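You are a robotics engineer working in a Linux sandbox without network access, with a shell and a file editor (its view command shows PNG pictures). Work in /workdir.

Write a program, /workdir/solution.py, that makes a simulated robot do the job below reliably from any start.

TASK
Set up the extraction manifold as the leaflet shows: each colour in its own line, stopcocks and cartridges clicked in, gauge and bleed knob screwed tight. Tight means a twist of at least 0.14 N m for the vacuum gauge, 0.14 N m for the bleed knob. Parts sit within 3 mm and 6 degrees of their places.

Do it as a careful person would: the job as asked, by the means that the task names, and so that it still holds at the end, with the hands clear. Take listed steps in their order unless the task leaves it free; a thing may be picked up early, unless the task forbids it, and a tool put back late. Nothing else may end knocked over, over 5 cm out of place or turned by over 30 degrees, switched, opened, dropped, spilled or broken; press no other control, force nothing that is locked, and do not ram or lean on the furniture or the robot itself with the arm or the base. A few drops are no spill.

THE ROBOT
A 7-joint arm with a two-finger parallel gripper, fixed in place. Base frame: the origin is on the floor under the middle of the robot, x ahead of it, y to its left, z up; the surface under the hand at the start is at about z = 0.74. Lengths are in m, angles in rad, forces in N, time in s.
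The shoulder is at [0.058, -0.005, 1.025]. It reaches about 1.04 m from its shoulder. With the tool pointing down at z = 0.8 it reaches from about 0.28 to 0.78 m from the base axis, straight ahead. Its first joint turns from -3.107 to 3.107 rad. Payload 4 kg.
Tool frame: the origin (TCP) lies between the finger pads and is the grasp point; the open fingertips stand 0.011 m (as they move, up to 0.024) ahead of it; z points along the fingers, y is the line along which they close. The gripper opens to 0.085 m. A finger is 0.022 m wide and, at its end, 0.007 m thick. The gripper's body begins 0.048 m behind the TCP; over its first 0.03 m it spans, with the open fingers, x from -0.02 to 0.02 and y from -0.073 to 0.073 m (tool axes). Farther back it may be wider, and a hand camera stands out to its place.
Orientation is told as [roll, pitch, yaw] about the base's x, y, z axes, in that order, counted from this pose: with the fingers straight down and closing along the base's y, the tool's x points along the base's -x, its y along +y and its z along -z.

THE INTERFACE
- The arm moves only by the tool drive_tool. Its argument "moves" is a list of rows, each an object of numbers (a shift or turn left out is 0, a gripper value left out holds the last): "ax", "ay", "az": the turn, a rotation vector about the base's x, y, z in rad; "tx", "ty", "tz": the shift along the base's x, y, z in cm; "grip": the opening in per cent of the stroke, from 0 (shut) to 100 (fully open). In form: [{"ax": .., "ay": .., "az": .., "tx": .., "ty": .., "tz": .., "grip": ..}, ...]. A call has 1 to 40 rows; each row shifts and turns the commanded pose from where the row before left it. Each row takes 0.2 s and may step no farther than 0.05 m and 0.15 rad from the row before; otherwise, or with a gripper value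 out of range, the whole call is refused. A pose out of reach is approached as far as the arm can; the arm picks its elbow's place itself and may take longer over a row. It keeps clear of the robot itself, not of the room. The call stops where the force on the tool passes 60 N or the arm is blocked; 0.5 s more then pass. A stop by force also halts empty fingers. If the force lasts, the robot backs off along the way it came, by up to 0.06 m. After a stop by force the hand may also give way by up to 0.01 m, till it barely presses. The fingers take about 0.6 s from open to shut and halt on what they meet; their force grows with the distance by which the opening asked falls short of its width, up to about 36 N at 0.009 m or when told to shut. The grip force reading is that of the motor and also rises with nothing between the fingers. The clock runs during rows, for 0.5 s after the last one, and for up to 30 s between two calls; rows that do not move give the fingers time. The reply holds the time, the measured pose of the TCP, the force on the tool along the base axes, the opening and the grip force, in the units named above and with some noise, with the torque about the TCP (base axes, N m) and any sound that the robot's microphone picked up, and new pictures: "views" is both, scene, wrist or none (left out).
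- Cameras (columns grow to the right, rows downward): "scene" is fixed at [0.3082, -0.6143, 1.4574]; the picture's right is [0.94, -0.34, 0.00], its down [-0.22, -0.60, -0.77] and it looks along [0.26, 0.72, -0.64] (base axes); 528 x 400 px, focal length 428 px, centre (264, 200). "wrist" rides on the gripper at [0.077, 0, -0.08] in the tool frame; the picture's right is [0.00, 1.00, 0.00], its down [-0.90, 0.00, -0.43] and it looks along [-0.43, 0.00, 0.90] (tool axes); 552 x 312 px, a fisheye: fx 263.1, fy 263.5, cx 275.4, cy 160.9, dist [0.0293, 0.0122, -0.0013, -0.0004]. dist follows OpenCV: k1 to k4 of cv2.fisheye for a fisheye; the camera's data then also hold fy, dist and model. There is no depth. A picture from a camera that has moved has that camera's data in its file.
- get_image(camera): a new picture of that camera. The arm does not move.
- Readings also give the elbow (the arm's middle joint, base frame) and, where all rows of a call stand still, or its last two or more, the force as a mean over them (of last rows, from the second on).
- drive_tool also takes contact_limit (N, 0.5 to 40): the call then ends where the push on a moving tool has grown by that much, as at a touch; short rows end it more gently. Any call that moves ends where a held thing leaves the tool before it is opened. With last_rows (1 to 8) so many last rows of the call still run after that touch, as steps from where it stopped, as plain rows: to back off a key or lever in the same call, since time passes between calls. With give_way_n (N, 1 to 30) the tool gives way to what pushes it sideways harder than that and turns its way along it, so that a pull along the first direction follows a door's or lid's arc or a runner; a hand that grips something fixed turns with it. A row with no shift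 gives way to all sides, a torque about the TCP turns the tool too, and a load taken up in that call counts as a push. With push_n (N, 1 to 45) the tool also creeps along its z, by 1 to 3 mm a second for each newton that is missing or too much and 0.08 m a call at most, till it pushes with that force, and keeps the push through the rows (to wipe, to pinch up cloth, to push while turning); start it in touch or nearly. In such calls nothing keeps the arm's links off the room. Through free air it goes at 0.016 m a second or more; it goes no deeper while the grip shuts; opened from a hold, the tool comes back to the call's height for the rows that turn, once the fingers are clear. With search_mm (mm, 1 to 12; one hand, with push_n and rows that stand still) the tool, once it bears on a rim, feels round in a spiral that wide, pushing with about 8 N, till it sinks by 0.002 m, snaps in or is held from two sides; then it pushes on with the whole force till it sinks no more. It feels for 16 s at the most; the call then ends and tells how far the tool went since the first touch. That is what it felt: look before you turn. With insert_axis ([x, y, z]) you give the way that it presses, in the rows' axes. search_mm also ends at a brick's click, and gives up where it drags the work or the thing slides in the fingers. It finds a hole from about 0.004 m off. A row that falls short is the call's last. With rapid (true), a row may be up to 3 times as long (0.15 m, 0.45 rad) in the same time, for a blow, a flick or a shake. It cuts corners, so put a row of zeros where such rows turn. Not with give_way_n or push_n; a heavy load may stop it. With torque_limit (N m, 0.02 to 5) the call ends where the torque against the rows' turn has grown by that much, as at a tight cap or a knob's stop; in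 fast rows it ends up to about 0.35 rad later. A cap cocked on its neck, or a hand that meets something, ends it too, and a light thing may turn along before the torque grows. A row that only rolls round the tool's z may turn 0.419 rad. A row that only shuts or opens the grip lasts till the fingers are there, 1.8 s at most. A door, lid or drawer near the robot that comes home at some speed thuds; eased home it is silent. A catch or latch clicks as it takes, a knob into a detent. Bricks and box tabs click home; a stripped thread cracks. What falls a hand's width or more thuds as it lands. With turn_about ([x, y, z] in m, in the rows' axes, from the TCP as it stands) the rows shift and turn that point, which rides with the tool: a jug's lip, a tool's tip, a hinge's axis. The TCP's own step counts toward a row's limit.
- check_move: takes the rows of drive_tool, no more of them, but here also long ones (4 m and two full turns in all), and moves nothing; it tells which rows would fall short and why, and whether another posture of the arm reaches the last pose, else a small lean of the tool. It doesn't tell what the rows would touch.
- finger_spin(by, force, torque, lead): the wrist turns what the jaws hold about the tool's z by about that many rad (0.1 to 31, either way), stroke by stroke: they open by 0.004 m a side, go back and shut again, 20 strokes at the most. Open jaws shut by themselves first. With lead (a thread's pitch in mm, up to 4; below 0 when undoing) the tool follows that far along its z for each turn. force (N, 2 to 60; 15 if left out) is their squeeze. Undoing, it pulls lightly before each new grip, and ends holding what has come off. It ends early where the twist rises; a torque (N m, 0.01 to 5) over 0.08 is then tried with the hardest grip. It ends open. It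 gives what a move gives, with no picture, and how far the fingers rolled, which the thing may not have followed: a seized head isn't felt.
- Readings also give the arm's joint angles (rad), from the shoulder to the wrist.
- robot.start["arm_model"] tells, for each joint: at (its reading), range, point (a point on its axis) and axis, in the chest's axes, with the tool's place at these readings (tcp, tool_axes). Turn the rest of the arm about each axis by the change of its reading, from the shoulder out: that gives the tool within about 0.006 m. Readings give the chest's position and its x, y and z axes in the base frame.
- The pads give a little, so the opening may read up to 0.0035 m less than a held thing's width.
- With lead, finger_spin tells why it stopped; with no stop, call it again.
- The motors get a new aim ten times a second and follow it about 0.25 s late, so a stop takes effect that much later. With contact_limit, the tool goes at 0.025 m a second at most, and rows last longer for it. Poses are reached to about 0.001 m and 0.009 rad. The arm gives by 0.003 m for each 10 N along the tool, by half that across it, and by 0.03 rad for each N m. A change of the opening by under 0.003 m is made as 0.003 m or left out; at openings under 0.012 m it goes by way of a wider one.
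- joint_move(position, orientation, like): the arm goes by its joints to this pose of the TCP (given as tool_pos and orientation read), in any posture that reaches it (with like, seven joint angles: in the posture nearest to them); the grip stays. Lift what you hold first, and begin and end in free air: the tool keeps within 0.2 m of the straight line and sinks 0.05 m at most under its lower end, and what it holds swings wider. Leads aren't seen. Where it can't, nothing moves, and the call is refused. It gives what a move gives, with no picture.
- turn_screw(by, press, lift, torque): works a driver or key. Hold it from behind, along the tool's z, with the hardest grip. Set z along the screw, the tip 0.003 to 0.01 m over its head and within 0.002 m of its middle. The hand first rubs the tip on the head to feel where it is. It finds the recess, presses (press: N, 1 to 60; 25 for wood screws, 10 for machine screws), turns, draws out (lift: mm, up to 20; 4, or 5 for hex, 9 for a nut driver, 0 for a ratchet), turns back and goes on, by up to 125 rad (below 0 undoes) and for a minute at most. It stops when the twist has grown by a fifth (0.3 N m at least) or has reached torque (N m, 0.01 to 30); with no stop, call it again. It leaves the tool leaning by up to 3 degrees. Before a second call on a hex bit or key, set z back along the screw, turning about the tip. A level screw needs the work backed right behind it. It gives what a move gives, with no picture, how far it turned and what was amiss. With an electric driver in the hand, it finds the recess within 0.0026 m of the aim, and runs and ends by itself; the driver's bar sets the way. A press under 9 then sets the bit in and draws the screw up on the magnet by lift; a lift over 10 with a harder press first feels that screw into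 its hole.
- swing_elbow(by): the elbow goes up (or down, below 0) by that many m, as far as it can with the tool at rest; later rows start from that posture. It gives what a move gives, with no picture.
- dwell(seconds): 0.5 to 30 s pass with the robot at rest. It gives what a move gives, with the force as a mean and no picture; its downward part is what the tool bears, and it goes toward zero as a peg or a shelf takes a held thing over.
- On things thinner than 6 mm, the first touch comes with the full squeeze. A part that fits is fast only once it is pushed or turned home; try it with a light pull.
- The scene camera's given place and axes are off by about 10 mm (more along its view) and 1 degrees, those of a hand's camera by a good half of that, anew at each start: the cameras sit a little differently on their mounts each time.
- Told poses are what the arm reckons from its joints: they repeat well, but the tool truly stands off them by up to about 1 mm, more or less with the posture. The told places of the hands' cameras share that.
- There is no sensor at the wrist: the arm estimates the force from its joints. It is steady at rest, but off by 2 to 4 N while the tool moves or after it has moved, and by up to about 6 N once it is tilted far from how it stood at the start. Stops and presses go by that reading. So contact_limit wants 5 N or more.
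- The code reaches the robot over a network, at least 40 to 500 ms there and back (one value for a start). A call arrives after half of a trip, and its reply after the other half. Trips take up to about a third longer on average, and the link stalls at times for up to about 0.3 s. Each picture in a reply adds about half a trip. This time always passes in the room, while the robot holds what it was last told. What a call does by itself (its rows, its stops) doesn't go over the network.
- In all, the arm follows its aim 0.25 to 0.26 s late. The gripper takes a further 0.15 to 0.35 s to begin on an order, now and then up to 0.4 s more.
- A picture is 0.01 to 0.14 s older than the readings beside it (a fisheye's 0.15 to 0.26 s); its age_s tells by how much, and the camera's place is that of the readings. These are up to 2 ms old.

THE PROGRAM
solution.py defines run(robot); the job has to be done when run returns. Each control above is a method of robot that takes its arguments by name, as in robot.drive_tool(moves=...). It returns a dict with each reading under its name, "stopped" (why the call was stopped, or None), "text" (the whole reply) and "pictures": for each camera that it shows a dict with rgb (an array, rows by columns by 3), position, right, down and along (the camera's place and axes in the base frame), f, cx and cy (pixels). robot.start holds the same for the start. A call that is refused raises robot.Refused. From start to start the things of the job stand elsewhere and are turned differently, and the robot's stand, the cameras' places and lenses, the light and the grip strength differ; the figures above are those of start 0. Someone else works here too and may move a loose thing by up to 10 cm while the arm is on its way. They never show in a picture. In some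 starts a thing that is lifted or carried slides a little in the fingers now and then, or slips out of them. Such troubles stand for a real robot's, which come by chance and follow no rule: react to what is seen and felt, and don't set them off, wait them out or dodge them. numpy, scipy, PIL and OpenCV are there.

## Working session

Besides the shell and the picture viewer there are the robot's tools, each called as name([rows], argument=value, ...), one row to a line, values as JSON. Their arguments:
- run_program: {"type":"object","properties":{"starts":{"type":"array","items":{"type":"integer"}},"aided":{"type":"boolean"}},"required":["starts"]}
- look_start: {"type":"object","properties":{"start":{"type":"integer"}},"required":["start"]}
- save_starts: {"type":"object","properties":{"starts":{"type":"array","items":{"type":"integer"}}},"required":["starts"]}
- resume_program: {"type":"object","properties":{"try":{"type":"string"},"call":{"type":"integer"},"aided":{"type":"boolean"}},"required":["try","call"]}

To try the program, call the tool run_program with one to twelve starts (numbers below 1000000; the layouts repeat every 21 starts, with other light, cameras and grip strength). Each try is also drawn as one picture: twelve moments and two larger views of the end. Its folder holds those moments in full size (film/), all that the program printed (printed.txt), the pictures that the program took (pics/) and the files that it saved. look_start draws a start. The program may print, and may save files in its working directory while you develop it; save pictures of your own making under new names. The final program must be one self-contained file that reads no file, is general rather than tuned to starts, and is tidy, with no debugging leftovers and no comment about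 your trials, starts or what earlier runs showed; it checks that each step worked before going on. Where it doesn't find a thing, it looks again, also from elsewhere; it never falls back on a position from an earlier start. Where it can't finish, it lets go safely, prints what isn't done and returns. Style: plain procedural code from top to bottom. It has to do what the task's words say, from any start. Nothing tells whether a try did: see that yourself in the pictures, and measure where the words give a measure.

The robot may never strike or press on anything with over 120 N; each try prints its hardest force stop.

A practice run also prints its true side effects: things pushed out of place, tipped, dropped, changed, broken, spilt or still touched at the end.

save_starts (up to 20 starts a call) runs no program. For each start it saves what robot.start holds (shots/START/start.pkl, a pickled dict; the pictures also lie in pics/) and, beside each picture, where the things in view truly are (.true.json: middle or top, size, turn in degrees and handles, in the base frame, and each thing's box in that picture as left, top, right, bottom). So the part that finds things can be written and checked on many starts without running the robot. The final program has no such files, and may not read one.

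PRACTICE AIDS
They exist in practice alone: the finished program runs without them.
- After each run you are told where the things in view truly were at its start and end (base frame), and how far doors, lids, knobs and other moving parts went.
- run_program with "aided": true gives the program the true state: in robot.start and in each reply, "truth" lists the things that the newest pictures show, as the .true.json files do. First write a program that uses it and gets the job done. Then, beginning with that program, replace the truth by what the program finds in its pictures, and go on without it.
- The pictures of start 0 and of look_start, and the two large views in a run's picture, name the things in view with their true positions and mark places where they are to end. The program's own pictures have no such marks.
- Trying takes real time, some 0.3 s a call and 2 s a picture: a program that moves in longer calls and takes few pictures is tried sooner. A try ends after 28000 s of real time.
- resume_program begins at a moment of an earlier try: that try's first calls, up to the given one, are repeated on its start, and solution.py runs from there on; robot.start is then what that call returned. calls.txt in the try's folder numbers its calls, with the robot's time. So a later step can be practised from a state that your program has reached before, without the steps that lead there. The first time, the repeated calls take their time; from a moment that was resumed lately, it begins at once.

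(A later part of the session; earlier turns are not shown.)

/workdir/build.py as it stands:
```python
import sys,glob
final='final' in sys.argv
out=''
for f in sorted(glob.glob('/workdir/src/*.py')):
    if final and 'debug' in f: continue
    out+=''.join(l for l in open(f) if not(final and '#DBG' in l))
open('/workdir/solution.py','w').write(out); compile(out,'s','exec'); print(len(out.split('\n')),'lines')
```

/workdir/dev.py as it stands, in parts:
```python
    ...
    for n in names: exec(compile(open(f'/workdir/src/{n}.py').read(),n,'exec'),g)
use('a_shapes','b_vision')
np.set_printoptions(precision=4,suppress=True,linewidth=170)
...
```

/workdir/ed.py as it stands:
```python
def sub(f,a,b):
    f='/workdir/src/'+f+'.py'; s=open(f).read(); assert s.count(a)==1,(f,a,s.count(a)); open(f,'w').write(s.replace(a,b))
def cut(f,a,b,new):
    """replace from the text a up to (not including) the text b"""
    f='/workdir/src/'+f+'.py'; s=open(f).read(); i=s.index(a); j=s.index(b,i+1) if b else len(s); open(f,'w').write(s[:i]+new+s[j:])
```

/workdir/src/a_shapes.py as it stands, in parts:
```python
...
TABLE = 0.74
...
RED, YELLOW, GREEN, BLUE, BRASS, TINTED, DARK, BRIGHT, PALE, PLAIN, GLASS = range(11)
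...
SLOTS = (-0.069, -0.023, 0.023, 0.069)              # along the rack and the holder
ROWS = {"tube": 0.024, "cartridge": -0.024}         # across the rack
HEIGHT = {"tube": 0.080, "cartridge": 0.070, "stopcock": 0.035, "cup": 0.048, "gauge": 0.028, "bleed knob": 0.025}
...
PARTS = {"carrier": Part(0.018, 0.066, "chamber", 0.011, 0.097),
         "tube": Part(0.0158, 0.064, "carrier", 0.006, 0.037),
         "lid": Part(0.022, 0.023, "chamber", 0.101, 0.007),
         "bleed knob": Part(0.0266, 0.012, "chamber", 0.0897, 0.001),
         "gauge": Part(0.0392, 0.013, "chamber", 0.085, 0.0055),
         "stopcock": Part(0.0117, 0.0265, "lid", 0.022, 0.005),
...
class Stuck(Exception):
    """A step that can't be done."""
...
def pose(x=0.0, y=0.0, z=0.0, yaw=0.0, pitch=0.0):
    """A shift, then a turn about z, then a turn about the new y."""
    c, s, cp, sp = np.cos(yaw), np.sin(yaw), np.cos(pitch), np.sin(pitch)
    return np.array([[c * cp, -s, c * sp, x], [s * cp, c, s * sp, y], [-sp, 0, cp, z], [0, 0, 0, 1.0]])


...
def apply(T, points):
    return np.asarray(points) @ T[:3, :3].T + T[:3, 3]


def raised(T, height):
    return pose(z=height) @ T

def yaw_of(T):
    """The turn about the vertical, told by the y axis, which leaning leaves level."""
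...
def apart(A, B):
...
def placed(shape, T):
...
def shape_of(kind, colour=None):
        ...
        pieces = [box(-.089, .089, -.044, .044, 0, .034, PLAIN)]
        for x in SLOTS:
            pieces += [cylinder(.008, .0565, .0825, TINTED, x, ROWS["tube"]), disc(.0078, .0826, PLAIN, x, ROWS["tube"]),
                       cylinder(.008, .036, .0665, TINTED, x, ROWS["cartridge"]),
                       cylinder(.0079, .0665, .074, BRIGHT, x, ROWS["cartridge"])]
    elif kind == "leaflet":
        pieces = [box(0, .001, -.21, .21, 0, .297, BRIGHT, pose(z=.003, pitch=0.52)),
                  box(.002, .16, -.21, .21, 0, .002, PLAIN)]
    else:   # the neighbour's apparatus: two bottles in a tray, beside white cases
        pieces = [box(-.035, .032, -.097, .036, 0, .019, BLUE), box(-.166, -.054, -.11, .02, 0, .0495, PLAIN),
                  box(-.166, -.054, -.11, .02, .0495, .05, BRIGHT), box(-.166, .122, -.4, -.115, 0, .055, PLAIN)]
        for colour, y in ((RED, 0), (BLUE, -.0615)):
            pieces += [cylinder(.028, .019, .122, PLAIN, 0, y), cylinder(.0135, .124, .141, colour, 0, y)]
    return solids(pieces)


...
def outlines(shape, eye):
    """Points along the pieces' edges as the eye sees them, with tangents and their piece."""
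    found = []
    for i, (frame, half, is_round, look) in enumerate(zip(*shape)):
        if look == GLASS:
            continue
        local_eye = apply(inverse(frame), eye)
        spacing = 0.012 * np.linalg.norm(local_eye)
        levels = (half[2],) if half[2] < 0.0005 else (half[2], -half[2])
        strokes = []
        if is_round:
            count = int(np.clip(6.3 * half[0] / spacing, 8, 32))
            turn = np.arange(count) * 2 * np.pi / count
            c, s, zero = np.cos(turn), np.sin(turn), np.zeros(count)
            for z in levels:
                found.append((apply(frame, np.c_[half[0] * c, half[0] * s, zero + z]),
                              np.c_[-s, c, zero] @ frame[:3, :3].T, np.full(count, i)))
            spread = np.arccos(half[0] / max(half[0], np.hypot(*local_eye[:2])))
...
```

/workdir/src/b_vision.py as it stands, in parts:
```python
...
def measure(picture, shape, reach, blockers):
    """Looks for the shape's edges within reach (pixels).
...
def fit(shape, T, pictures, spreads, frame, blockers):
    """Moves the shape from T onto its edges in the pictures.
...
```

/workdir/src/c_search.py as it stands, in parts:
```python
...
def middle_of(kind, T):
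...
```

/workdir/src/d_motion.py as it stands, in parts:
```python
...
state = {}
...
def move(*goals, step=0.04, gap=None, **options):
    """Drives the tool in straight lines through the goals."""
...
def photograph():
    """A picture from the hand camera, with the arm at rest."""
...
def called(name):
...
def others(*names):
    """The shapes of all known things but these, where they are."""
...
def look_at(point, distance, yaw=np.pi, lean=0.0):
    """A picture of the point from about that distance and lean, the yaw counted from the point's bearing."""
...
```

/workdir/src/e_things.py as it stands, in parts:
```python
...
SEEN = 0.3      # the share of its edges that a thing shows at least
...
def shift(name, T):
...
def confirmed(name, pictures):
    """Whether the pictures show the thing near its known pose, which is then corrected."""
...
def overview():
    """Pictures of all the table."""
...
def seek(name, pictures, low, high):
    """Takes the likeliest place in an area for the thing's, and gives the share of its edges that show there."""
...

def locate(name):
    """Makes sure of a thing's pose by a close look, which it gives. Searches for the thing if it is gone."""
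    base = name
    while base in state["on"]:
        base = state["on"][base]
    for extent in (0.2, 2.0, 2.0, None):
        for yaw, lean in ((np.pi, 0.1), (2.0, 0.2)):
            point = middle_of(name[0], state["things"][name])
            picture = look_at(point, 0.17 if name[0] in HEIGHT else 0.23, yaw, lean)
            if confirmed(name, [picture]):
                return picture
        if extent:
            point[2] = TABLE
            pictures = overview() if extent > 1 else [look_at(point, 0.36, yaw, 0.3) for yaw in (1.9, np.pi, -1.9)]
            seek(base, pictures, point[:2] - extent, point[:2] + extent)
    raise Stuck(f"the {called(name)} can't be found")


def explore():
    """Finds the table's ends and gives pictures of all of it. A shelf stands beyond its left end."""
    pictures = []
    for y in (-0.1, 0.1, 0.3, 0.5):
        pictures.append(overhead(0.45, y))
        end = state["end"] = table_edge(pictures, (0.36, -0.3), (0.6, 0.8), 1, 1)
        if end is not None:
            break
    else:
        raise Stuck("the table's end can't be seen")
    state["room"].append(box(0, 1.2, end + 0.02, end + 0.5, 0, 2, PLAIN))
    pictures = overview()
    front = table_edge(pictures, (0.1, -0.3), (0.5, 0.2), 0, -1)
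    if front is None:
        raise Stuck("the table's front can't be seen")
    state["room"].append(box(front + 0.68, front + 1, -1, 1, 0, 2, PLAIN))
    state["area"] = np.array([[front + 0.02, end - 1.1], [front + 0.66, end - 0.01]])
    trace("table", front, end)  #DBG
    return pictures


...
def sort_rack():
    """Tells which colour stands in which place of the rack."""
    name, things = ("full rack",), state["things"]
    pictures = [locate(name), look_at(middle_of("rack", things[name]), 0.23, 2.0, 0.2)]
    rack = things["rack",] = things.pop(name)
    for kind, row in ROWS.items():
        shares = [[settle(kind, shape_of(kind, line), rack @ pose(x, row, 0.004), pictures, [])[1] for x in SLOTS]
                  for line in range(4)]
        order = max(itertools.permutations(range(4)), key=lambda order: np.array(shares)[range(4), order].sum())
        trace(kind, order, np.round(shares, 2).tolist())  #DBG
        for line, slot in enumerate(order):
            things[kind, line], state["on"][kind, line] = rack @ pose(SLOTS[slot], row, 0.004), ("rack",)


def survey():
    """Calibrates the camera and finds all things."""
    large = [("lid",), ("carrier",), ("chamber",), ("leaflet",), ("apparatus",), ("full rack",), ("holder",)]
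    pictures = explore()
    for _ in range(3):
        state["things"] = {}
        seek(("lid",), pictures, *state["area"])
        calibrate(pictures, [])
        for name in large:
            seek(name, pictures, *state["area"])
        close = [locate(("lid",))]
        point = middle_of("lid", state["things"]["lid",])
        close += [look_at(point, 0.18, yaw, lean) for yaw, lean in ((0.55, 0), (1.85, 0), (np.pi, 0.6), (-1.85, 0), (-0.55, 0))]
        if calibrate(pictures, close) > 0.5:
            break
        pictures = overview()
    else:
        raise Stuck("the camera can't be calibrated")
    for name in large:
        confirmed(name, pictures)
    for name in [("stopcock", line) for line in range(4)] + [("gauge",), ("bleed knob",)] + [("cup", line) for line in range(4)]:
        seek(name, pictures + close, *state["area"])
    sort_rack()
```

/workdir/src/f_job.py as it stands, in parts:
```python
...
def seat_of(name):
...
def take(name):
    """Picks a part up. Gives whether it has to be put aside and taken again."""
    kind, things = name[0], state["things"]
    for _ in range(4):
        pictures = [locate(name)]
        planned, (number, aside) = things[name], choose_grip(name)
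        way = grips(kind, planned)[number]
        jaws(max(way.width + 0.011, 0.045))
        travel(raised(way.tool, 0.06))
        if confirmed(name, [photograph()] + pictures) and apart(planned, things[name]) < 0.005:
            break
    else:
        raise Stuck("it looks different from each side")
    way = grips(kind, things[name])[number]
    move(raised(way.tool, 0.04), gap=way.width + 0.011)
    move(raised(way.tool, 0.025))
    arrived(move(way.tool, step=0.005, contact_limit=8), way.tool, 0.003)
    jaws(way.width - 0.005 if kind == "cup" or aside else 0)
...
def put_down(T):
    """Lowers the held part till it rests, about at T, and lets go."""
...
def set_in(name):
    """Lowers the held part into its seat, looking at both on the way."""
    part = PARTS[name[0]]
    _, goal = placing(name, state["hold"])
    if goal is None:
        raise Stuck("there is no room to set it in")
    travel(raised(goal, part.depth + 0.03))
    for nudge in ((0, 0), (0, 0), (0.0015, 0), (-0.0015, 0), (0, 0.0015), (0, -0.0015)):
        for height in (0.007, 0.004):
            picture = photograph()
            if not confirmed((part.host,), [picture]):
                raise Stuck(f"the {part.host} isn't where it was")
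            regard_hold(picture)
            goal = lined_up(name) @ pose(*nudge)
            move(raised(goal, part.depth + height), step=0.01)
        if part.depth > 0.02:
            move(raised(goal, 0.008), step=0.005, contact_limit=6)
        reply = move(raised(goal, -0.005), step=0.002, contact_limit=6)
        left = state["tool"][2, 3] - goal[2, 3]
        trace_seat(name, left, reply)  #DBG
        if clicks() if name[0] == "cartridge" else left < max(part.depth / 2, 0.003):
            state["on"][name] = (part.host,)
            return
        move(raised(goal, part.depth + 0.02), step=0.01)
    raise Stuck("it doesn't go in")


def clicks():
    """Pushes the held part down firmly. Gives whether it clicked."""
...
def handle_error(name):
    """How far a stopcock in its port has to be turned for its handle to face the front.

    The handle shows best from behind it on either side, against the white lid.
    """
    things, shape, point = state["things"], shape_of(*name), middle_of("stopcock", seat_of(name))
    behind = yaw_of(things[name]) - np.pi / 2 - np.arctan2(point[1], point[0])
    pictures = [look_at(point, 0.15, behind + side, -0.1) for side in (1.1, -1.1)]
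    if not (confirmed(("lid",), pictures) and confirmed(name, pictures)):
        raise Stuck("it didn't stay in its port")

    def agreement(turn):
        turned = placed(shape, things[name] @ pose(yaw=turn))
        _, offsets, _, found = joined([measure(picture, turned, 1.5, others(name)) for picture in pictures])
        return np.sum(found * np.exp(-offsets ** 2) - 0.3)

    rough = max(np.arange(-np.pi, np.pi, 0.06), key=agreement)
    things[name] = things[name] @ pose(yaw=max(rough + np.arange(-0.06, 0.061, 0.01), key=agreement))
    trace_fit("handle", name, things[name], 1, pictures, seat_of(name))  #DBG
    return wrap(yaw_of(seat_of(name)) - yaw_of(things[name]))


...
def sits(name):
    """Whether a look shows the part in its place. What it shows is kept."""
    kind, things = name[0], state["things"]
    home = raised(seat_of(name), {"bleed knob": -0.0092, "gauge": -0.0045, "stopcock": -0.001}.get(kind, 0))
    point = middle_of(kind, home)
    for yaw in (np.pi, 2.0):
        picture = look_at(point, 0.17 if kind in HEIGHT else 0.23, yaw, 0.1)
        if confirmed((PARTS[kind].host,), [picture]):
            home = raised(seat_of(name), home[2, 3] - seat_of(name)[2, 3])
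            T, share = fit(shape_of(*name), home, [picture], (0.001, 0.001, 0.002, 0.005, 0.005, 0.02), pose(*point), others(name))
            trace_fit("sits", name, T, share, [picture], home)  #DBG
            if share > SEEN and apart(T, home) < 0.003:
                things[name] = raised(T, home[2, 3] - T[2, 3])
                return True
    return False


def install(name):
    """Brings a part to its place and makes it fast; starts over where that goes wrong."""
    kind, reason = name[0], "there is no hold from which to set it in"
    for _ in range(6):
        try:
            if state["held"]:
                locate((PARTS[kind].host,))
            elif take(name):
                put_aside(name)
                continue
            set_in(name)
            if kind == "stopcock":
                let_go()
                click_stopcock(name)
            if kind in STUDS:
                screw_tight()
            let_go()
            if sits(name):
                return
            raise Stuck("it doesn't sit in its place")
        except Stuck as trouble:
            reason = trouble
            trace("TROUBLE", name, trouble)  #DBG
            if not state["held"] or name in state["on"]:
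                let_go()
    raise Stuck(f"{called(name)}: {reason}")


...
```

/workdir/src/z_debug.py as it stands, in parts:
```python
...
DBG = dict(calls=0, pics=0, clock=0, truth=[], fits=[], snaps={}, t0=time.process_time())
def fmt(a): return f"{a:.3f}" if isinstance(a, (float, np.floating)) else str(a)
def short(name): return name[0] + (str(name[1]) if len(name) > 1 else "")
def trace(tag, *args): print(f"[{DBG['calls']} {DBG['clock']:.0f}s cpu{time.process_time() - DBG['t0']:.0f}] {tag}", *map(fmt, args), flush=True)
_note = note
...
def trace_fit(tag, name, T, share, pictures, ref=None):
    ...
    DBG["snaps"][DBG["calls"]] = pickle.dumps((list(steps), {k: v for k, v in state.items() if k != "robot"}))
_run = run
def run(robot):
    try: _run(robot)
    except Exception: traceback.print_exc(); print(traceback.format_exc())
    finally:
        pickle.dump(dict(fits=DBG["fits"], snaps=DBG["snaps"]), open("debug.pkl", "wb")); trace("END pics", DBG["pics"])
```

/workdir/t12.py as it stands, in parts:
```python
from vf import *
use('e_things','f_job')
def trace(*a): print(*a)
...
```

View /workdir/v/m.png

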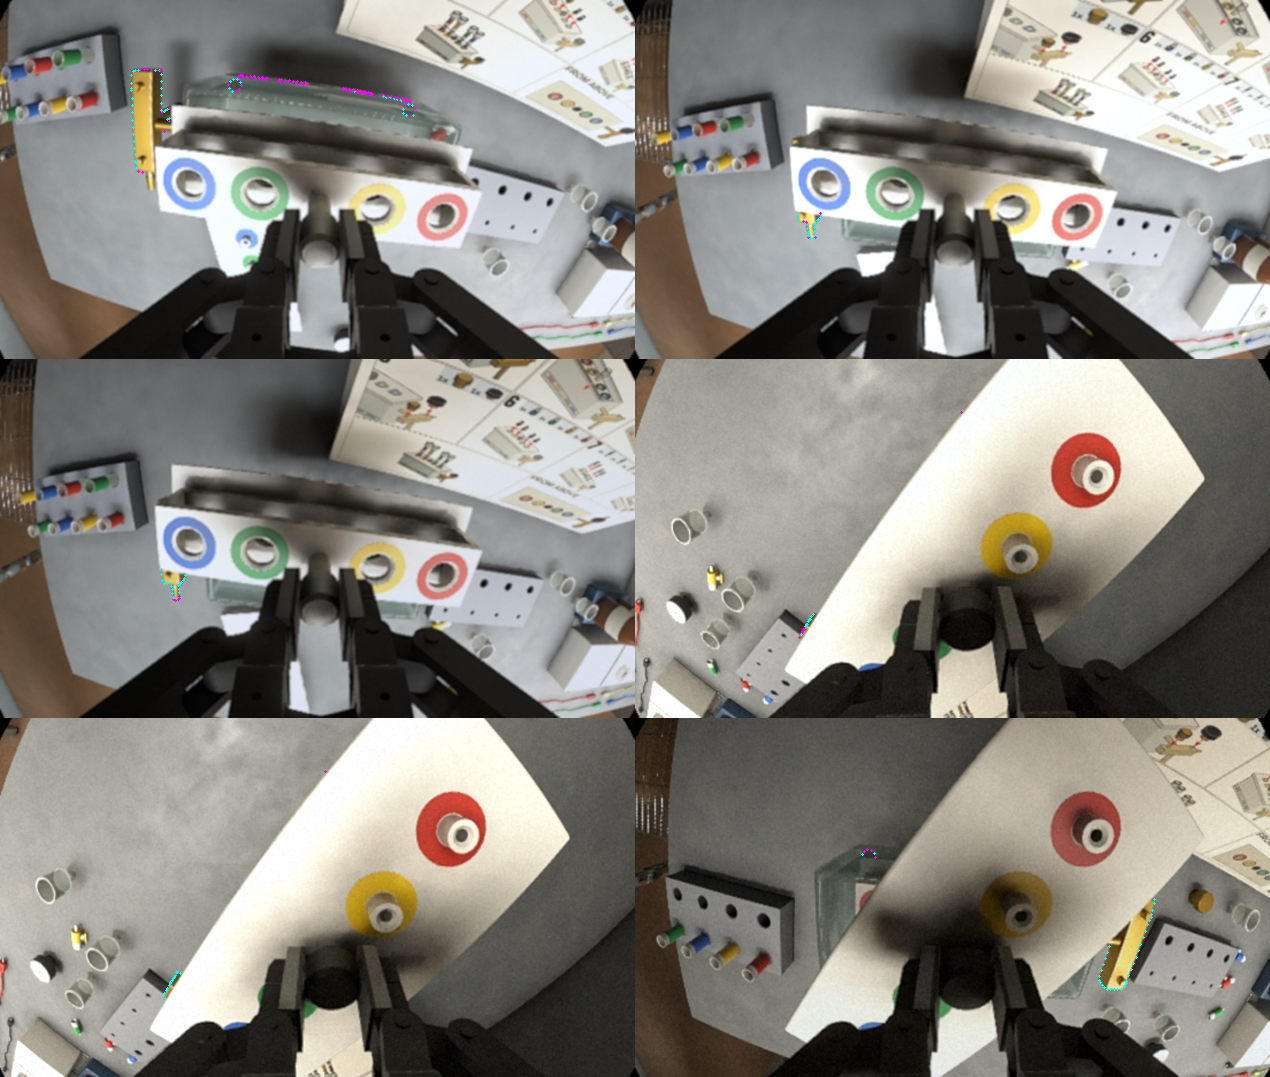

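```bash
cd /workdir; python3 - <<'EOF'
from ed import *
sub('a_shapes','''        if look == GLASS:
            continue
        local_eye = apply(inverse(frame), eye)
''','''        local_eye = apply(inverse(frame), eye)
        if look == GLASS or half.min() < 0.0003 and abs(local_eye[half.argmin()]) < 0.25 * np.linalg.norm(local_eye):
            continue
''')
sub('a_shapes','''    """Points along the pieces' edges as the eye sees them, with tangents and their piece."""''','''    """Points along the pieces' edges as the eye sees them, with tangents and their piece.

    Glass has none, nor has a print that is seen edge on.
    """''')
cut('e_things','def locate(name)','def explore','''def recheck(name, picture, point):
    """Corrects a thing's pose a little about a point, if enough of the thing shows in the picture."""
    T, shape, blockers = state["things"][name], shape_of(*name), others(name)
    if len(measure(picture, placed(shape, T), 1.5, blockers)[0]) > 50:
        T, share = fit(shape, T, [picture], (0.0005, 0.0005, 0, 0, 0, 0.002), pose(*point), blockers)
        trace_fit("recheck", name, T, share, [picture])  #DBG
        if share < SEEN:
            raise Stuck(f"the {called(name)} isn't where it was")
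        shift(name, T)


def locate(name):
    """Makes sure of a thing's pose by two close looks, which it gives. Searches for the thing if it is gone."""
    base = name
    while base in state["on"]:
        base = state["on"][base]
    for extent in (0.2, 2.0, 2.0, None):
        point = middle_of(name[0], state["things"][name])
        if name[0] in HEIGHT:
            pictures = [look_at(point, 0.17, yaw, 0.1) for yaw in (2.3, -2.3)]
        else:
            across = yaw_of(state["things"][name]) - np.arctan2(point[1], point[0])
            pictures = [look_at(point, 0.23, across + side, 0) for side in (np.pi / 2, -np.pi / 2)]
        if confirmed(name, pictures[1:]) and confirmed(name, pictures):
            return pictures
        if extent:
            point[2] = TABLE
            pictures = overview() if extent > 1 else [look_at(point, 0.36, yaw, 0.3) for yaw in (-1.9, np.pi, 1.9)]
            seek(base, pictures, point[:2] - extent, point[:2] + extent)
    raise Stuck(f"the {called(name)} can't be found")


''')
sub('e_things','''[locate(name), look_at(middle_of("rack", things[name]), 0.23, 2.0, 0.2)]''','locate(name)')
sub('e_things','''close = [locate(("lid",))]''','''close = locate(("lid",))''')
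sub('e_things','''for yaw, lean in ((0.55, 0), (1.85, 0), (np.pi, 0.6), (-1.85, 0), (-0.55, 0))]''','''for yaw, lean in ((0.55, 0), (2.3, 0), (np.pi, 0.6), (-2.3, 0), (-0.55, 0))]''')
sub('f_job','pictures = [locate(name)]','pictures = locate(name)')
sub('f_job','''        if confirmed(name, [photograph()] + pictures) and apart''','''        pictures.append(photograph())
        if confirmed(name, pictures[2:]) and confirmed(name, pictures) and apart''')
sub('f_job','''            if not confirmed((part.host,), [picture]):
                raise Stuck(f"the {part.host} isn't where it was")
''','''            recheck((part.host,), picture, seat_of(name)[:3, 3])
''')
sub('f_job','''        if clicks() if name[0] == "cartridge" else left < max(part.depth / 2, 0.003):''','''        if reply["stopped"] and (clicks() if name[0] == "cartridge" else left < max(part.depth / 2, 0.003)):''')
sub('f_job','reply = move(raised(goal, -0.005), step=0.002','reply = move(raised(goal, -0.009), step=0.002')
sub('f_job','''        if confirmed((PARTS[kind].host,), [picture]):
            home = raised(seat_of(name), home[2, 3] - seat_of(name)[2, 3])
            T, share = fit(shape_of(*name), home, [picture], (0.001, 0.001, 0.002, 0.005, 0.005, 0.02), pose(*point), others(name))
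            trace_fit("sits", name, T, share, [picture], home)  #DBG
            if share > SEEN and apart(T, home) < 0.003:
                things[name] = raised(T, home[2, 3] - T[2, 3])
                return True''','''        recheck((PARTS[kind].host,), picture, point)
        home = raised(seat_of(name), home[2, 3] - seat_of(name)[2, 3])
        T, share = fit(shape_of(*name), home, [picture], (0.001, 0.001, 0.001, 0.003, 0.003, 0.02), pose(*point), others(name))
        trace_fit("sits", name, T, share, [picture], home)  #DBG
        if share > SEEN and apart(T, home) < 0.003:
            things[name] = raised(T, home[2, 3] - T[2, 3])
            return True''')
sub('f_job','''    if not (confirmed(("lid",), pictures) and confirmed(name, pictures)):''','''    recheck(("lid",), pictures[1], point)
    if not confirmed(name, pictures):''')
sub('f_job','''            if state["held"]:
                locate((PARTS[kind].host,))
            elif take(name):''','''            if state["held"] and kind not in HEIGHT:
                put_down(state["origin"])
            if state["held"] or kind not in HEIGHT:
                locate((PARTS[kind].host,))
            if not state["held"] and take(name):''')
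sub('z_debug','''*map(fmt, args), flush=True)''','''*map(fmt, args), file=LOG, flush=True)''')
sub('z_debug','def fmt(a)','LOG = open("log.txt", "w")\ndef fmt(a)')
sub('z_debug','''traceback.print_exc(); print(traceback.format_exc())''','''trace("CRASH", traceback.format_exc()); print(traceback.format_exc()[-300:])''')
sub('z_debug','''_run = run
''','''_run = run
_print = print
def print(*a, **k):
    if "file" in k: return _print(*a, **k)
    trace("SAID", *a); _print(str(a[0])[:110])
''')
EOF
cat > lg.py <<'EOF'
# lg.py RUN : summary of the logs;  lg.py RUN_startS FROM TO : lines between calls
import sys,glob,re
def clean(l): return re.sub(r' \d+s cpu\d+\] +',' ',l.rstrip()).lstrip('[')[:170]
if len(sys.argv)>2:
    for l in open(f'/workdir/runs/{sys.argv[1]}/log.txt'):
        m=re.match(r'\[(\d+) ',l)
        if m and int(sys.argv[2])<=int(m[1])<=int(sys.argv[3]) and (len(sys.argv)<5 or re.search(sys.argv[4],l)): print(clean(l))
    sys.exit()
for d in sorted(glob.glob(f'/workdir/runs/{sys.argv[1]}*')):
    print('==',d.split('/')[-1]); out=[]; L=open(d+'/log.txt').read().split('\n'); ref=0
    for l in L:
        m=re.search(r'(confirm|recheck|hold|sits|seek) #\d+ (\D+?)\d? (\d\.\d\d)',l)
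        if 'REFUSED' in l: ref+=1
        elif re.search(r'TROUBLE|STOP|CRASH|SAID|ROUTE|thud|crack|slide',l) or l.strip() and not l.startswith('['): out.append(clean(l))
        elif m and float(m[3])<.36 and m[2]!='apparatus': out.append(clean(l))
        elif re.search(r'grip .*True',l): out.append(clean(l))
        elif 'seat ' in l and (abs(float(re.search(r'left (\S+)',l)[1]))>2.5 and 'cartridge' not in l or 'free' in l): out.append(clean(l))
        elif m and m[1]=='hold' and max(abs(float(v)) for v in re.search(r' d (\S+)',l)[1].split(','))>2.5: out.append(clean(l))
    print('\n'.join(out[:14]+(['... %d more'%(len(out)-14)]+out[-1:] if len(out)>14 else []))); print('refused',ref,L[-2])
EOF
python3 build.py
```

```text
1414 lines
```

run_program(starts=[1,2,4], aided=true)

```text
start 1: the program ran to its end; ended at 1892 s after 783 calls; force stops 0; side effects: none; picture: runs/023_start1/film.png
truly, at the start (base frame, m): glass vacuum chamber middle [0.625, 0.134, 0.794], turned 93.0 degrees; tube carrier middle [0.423, 0.336, 0.783], turned 97.0 degrees; chamber lid middle [0.414, 0.141, 0.76], turned 16.0 degrees; collection tube middle [0.671, 0.412, 0.784], turned -79.0 degrees; sample cup middle [0.43, -0.087, 0.764], turned 36.0 degrees; collection tube middle [0.653, 0.502, 0.784], turned -79.0 degrees; sample cup middle [0.516, -0.172, 0.764], turned 167.0 degrees; collection tube middle [0.68, 0.367, 0.784], turned -79.0 degrees; sample cup middle [0.638, -0.277, 0.764], turned -160.0 degrees; collection tube middle [0.662, 0.457, 0.784], turned -79.0 degrees; sample cup middle [0.598, -0.373, 0.764], turned 24.0 degrees; stopcock middle [0.659, -0.029, 0.746], turned 47.0 degrees; sorbent cartridge middle [0.633, 0.358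, 0.779], turned -79.0 degrees; stopcock middle [0.534, -0.096, 0.746], turned 26.0 degrees; sorbent cartridge middle [0.624, 0.403, 0.779], turned -79.0 degrees; stopcock middle [0.439, -0.002, 0.746], turned -59.0 degrees
truly, at the end (base frame, m): glass vacuum chamber middle [0.625, 0.134, 0.794], turned 93.0 degrees; tube carrier middle [0.636, 0.103, 0.794], turned 94.0 degrees; chamber lid middle [0.414, 0.141, 0.76], turned 16.0 degrees; collection tube middle [0.641, 0.031, 0.797], turned 139.0 degrees; sample cup middle [0.43, -0.087, 0.764], turned 36.0 degrees; collection tube middle [0.638, 0.07, 0.797], turned -26.0 degrees; sample cup middle [0.516, -0.172, 0.764], turned 167.0 degrees; collection tube middle [0.68, 0.367, 0.784], turned -79.0 degrees; sample cup middle [0.638, -0.277, 0.764], turned -160.0 degrees; collection tube middle [0.662, 0.457, 0.784], turned -79.0 degrees; sample cup middle [0.598, -0.373, 0.764], turned 24.0 degrees; stopcock middle [0.659, -0.029, 0.746], turned 47.0 degrees; sorbent cartridge middle [0.633, 0.358, 0.779], turned -79.0 degrees; stopcock middle [0.534, -0.096, 0.746], turned 26.0 degrees; sorbent cartridge middle [0.624, 0.403, 0.779], turned -79.0 degrees; stopcock middle [0.439, -0.002, 0.746], turned -59.0 degrees
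Stopped at: tube of the green line: the tube of the green line can't be found. Not done: tube of the green lin

start 2: the program ran to its end; ended at 1346 s after 587 calls; force stops 0; side effects: none; picture: runs/023_start2/film.png
truly, at the start (base frame, m): glass vacuum chamber middle [0.637, 0.107, 0.794], turned -91.0 degrees; tube carrier middle [0.449, 0.374, 0.783], turned -165.0 degrees; chamber lid middle [0.437, 0.128, 0.76], turned -177.0 degrees; collection tube middle [0.677, 0.361, 0.784], turned -102.0 degrees; sample cup middle [0.432, -0.022, 0.764], turned 119.0 degrees; collection tube middle [0.696, 0.451, 0.784], turned -102.0 degrees; sample cup middle [0.485, -0.269, 0.764], turned -14.0 degrees; collection tube middle [0.668, 0.316, 0.784], turned -102.0 degrees; sample cup middle [0.711, -0.341, 0.764], turned -29.0 degrees; collection tube middle [0.687, 0.406, 0.784], turned -102.0 degrees; sample cup middle [0.541, -0.362, 0.764], turned -110.0 degrees; stopcock middle [0.597, -0.09, 0.746], turned -176.0 degrees; sorbent cartridge middle [0.621, 0.325, 0.779], turned -102.0 degrees; stopcock middle [0.5, -0.214, 0.746], turned 149.0 degrees; sorbent cartridge middle [0.63, 0.37, 0.779], turned -102.0 degrees; stopcock middle [0.713, -0.243, 0.746], turned -35.0 degrees
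truly, at the end (base frame, m): glass vacuum chamber middle [0.637, 0.107, 0.794], turned -91.0 degrees; tube carrier middle [0.628, 0.14, 0.794], turned -91.0 degrees; chamber lid middle [0.437, 0.128, 0.76], turned -177.0 degrees; collection tube middle [0.629, 0.212, 0.797], turned -75.0 degrees; sample cup middle [0.432, -0.022, 0.764], turned 119.0 degrees; collection tube middle [0.628, 0.172, 0.797], turned -60.0 degrees; collection tube middle [0.668, 0.316, 0.784], turned -102.0 degrees; collection tube middle [0.687, 0.406, 0.784], turned -102.0 degrees; sample cup middle [0.541, -0.362, 0.764], turned -110.0 degrees; stopcock middle [0.597, -0.09, 0.746], turned -176.0 degrees; sorbent cartridge middle [0.621, 0.325, 0.779], turned -102.0 degrees; sorbent cartridge middle [0.63, 0.37, 0.779], turned -102.0 degrees; sorbent cartridge middle [0.649, 0.46, 0.779], turned -102.0 degrees; sorbent cartridge middle [0.64, 0.415, 0.779], turned -102.0 degrees; vacuum gauge middle [0.503, -0.124, 0.754], turned 23.0 degrees; bleed knob middle [0.461, -0.35, 0.753], turned -27.0 degrees
Stopped at: tube of the green line: the tube of the green line can't be found. Not done: tube of the green lin

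start 4: the program ran to its end; ended at 1556 s after 675 calls; force stops 0; side effects: none; picture: runs/023_start4/film.png
truly, at the start (base frame, m): glass vacuum chamber middle [0.656, 0.146, 0.794], turned -82.0 degrees; tube carrier middle [0.422, 0.274, 0.783], turned -179.0 degrees; chamber lid middle [0.437, 0.12, 0.76], turned 157.0 degrees; collection tube middle [0.57, 0.419, 0.784], turned -88.0 degrees; sample cup middle [0.731, -0.202, 0.764], turned -35.0 degrees; collection tube middle [0.566, 0.511, 0.784], turned -88.0 degrees; sample cup middle [0.456, -0.039, 0.764], turned 49.0 degrees; collection tube middle [0.572, 0.373, 0.784], turned -88.0 degrees; sample cup middle [0.544, -0.065, 0.764], turned -40.0 degrees; collection tube middle [0.568, 0.465, 0.784], turned -88.0 degrees; sample cup middle [0.544, -0.166, 0.764], turned -130.0 degrees; stopcock middle [0.625, -0.281, 0.746], turned 29.0 degrees; sorbent cartridge middle [0.524, 0.371, 0.779], turned -88.0 degrees; stopcock middle [0.501, -0.109, 0.746], turned 26.0 degrees; sorbent cartridge middle [0.522, 0.417, 0.779], turned -88.0 degrees; stopcock middle [0.56, -0.316, 0.746], turned -143.0 degrees
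truly, at the end (base frame, m): glass vacuum chamber middle [0.656, 0.146, 0.794], turned -82.0 degrees; tube carrier middle [0.642, 0.177, 0.794], turned -82.0 degrees; chamber lid middle [0.437, 0.12, 0.76], turned 157.0 degrees; collection tube middle [0.631, 0.249, 0.797], turned -51.0 degrees; sample cup middle [0.731, -0.202, 0.764], turned -35.0 degrees; collection tube middle [0.637, 0.209, 0.797], turned 173.0 degrees; sample cup middle [0.456, -0.039, 0.764], turned 49.0 degrees; collection tube middle [0.572, 0.373, 0.784], turned -88.0 degrees; sample cup middle [0.544, -0.065, 0.764], turned -40.0 degrees; collection tube middle [0.568, 0.465, 0.784], turned -88.0 degrees; sample cup middle [0.544, -0.166, 0.764], turned -130.0 degrees; stopcock middle [0.625, -0.281, 0.746], turned 29.0 degrees; sorbent cartridge middle [0.524, 0.371, 0.779], turned -88.0 degrees; stopcock middle [0.501, -0.109, 0.746], turned 26.0 degrees; sorbent cartridge middle [0.522, 0.417, 0.779], turned -88.0 degrees; stopcock middle [0.56, -0.316, 0.746], turned -143.0 degrees
Stopped at: tube of the green line: the tube of the green line can't be found. Not done: tube of the green lin
```

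```bash
cd /workdir; python3 lg.py 023
```

```text
== 023_start1
28 seek #0 lid 0.31  at 0.422 0.140 0.740 16 T:7.6,-1.1,0.5 0.4deg
42 seek #21 gauge 0.34  at 0.311 -0.012 0.740 0
121 hold #56 tube1 0.55 d 0.5,0.2,2.9 r -0.5,0.2,0.0 T:0.5,-0.2,3.2
126 seat tube1 left 4.3 F [-0.9, 1.0, 0.4] touch
136 confirm #61 tube2 0.27 d -0.2,0.5,0.0 r 0.2,-0.1,0.0 T:1.0,-0.1,0.0
146 confirm #63 tube2 0.21 d 0.2,0.9,-0.1 r 0.4,0.1,0.0 T:1.0,-0.0,-0.1
174 confirm #65 tube2 0.26 d 0.5,0.5,0.0 r 0.2,-0.0,0.0 T:1.2,-0.3,0.0
202 confirm #67 tube2 0.29 d 0.4,0.3,0.0 r 0.3,-0.1,0.0 T:1.2,-0.4,0.0
202 TROUBLE ('tube', 2) the tube of the green line can't be found
208 confirm #68 tube2 0.31 d 0.1,0.5,0.0 r 0.2,-0.1,0.0 T:0.9,-0.2,0.0
208 confirm #69 tube2 0.35 d -0.5,-0.9,-0.7 r -0.4,0.3,-0.0 T:0.6,-0.8,-0.7
211 confirm #70 tube2 0.15 d -0.2,1.6,0.1 r 1.0,0.3,0.0 T:0.6,0.1,-0.5
215 confirm #71 tube2 0.22 d 0.6,0.4,0.1 r 0.3,-0.2,-0.0 T:1.1,-0.5,-0.6
225 confirm #73 tube2 0.20 d 0.2,0.8,0.1 r 0.5,-0.2,-0.0 T:0.8,-0.4,-0.5
... 54 more
782 SAID Stopped at: tube of the green line: the tube of the green line can't be found. Not done: tube of the green line, tube of the blue line, lid, bleed knob, gauge, s
refused 1 [782 1892s cpu142] END pics 358
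== 023_start2
108 confirm #51 tube1 0.30 d -0.5,2.0,0.4 r 1.0,0.0,-0.0 T:-0.1,0.1,0.4
139 confirm #61 tube2 0.30 d 2.2,1.3,-0.2 r 0.4,-1.3,-0.0 T:1.1,-0.2,-0.3
149 confirm #63 tube2 0.25 d 1.8,1.5,-0.1 r 0.6,-1.2,-0.0 T:1.2,-0.1,-0.1
177 confirm #65 tube2 0.20 d 1.8,1.3,-0.1 r 0.6,-1.2,0.0 T:1.0,-0.0,-0.1
205 confirm #67 tube2 0.22 d 2.4,1.6,0.2 r 0.6,-1.3,-0.0 T:1.3,0.2,0.2
205 TROUBLE ('tube', 2) the tube of the green line can't be found
211 confirm #68 tube2 0.22 d 1.9,0.9,-0.1 r 0.3,-1.1,-0.0 T:0.9,-0.2,-0.1
221 confirm #70 tube2 0.23 d 1.1,0.9,-0.0 r 0.2,-0.8,0.0 T:0.7,-0.1,-0.0
249 confirm #72 tube2 0.25 d 1.6,1.4,-0.2 r 0.5,-1.0,-0.0 T:0.9,0.1,-0.2
277 confirm #74 tube2 0.26 d 2.6,0.4,-0.1 r 0.3,-1.8,-0.0 T:1.5,-0.4,-0.2
277 TROUBLE ('tube', 2) the tube of the green line can't be found
283 confirm #75 tube2 0.22 d 2.1,0.6,0.1 r 0.3,-1.4,-0.0 T:1.3,-0.2,0.1
293 confirm #77 tube2 0.20 d 1.6,0.7,-0.1 r 0.1,-1.0,-0.0 T:0.8,-0.3,-0.1
321 confirm #79 tube2 0.23 d 2.3,0.6,-0.2 r 0.2,-1.4,0.0 T:1.1,-0.4,-0.2
... 18 more
587 SAID Stopped at: tube of the green line: the tube of the green line can't be found. Not done: tube of the green line, tube of the blue line, lid, bleed knob, gauge, s
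refused 0 [587 1346s cpu119] END pics 253
== 023_start4
140 confirm #61 tube2 0.26 d 0.1,0.9,-0.1 r 0.4,0.1,-0.0 T:-1.1,0.7,-0.1
150 confirm #63 tube2 0.25 d 0.6,0.9,-0.2 r 0.7,-0.1,-0.0 T:-1.1,0.8,-0.2
178 confirm #65 tube2 0.26 d 0.2,0.7,-0.1 r 0.5,0.0,-0.0 T:-0.8,0.6,-0.1
206 confirm #67 tube2 0.26 d 0.6,0.2,-0.1 r 0.1,-0.2,-0.0 T:-0.8,0.4,-0.1
206 TROUBLE ('tube', 2) the tube of the green line can't be found
212 confirm #68 tube2 0.33 d -0.3,1.3,-0.1 r 0.7,0.3,-0.0 T:-1.3,1.1,-0.1
212 confirm #69 tube2 0.35 d -0.4,-1.1,-0.7 r -0.5,0.2,0.0 T:-1.5,0.3,-0.7
215 confirm #70 tube2 0.24 d 0.8,0.0,-0.1 r -0.1,-0.7,-0.0 T:-1.2,0.4,-0.8
219 confirm #71 tube2 0.27 d 0.2,0.7,-0.0 r 0.5,-0.1,-0.0 T:-1.3,0.7,-0.8
229 confirm #73 tube2 0.29 d 0.4,0.2,-0.1 r 0.4,0.0,-0.0 T:-1.3,0.2,-0.8
257 confirm #75 tube2 0.26 d -0.2,0.2,-0.1 r 0.3,0.0,0.0 T:-1.4,0.4,-0.8
285 confirm #77 tube2 0.24 d -0.1,0.3,-0.0 r 0.3,-0.0,-0.0 T:-1.2,0.5,-0.8
285 TROUBLE ('tube', 2) the tube of the green line can't be found
291 confirm #78 tube2 0.25 d -0.1,0.2,-0.0 r 0.4,-0.1,-0.0 T:-1.3,0.4,-0.8
... 36 more
661 SAID Stopped at: tube of the green line: the tube of the green line can't be found. Not done: tube of the green line, tube of the blue line, lid, bleed knob, gauge, s
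refused 14 [661 1556s cpu148] END pics 296
```

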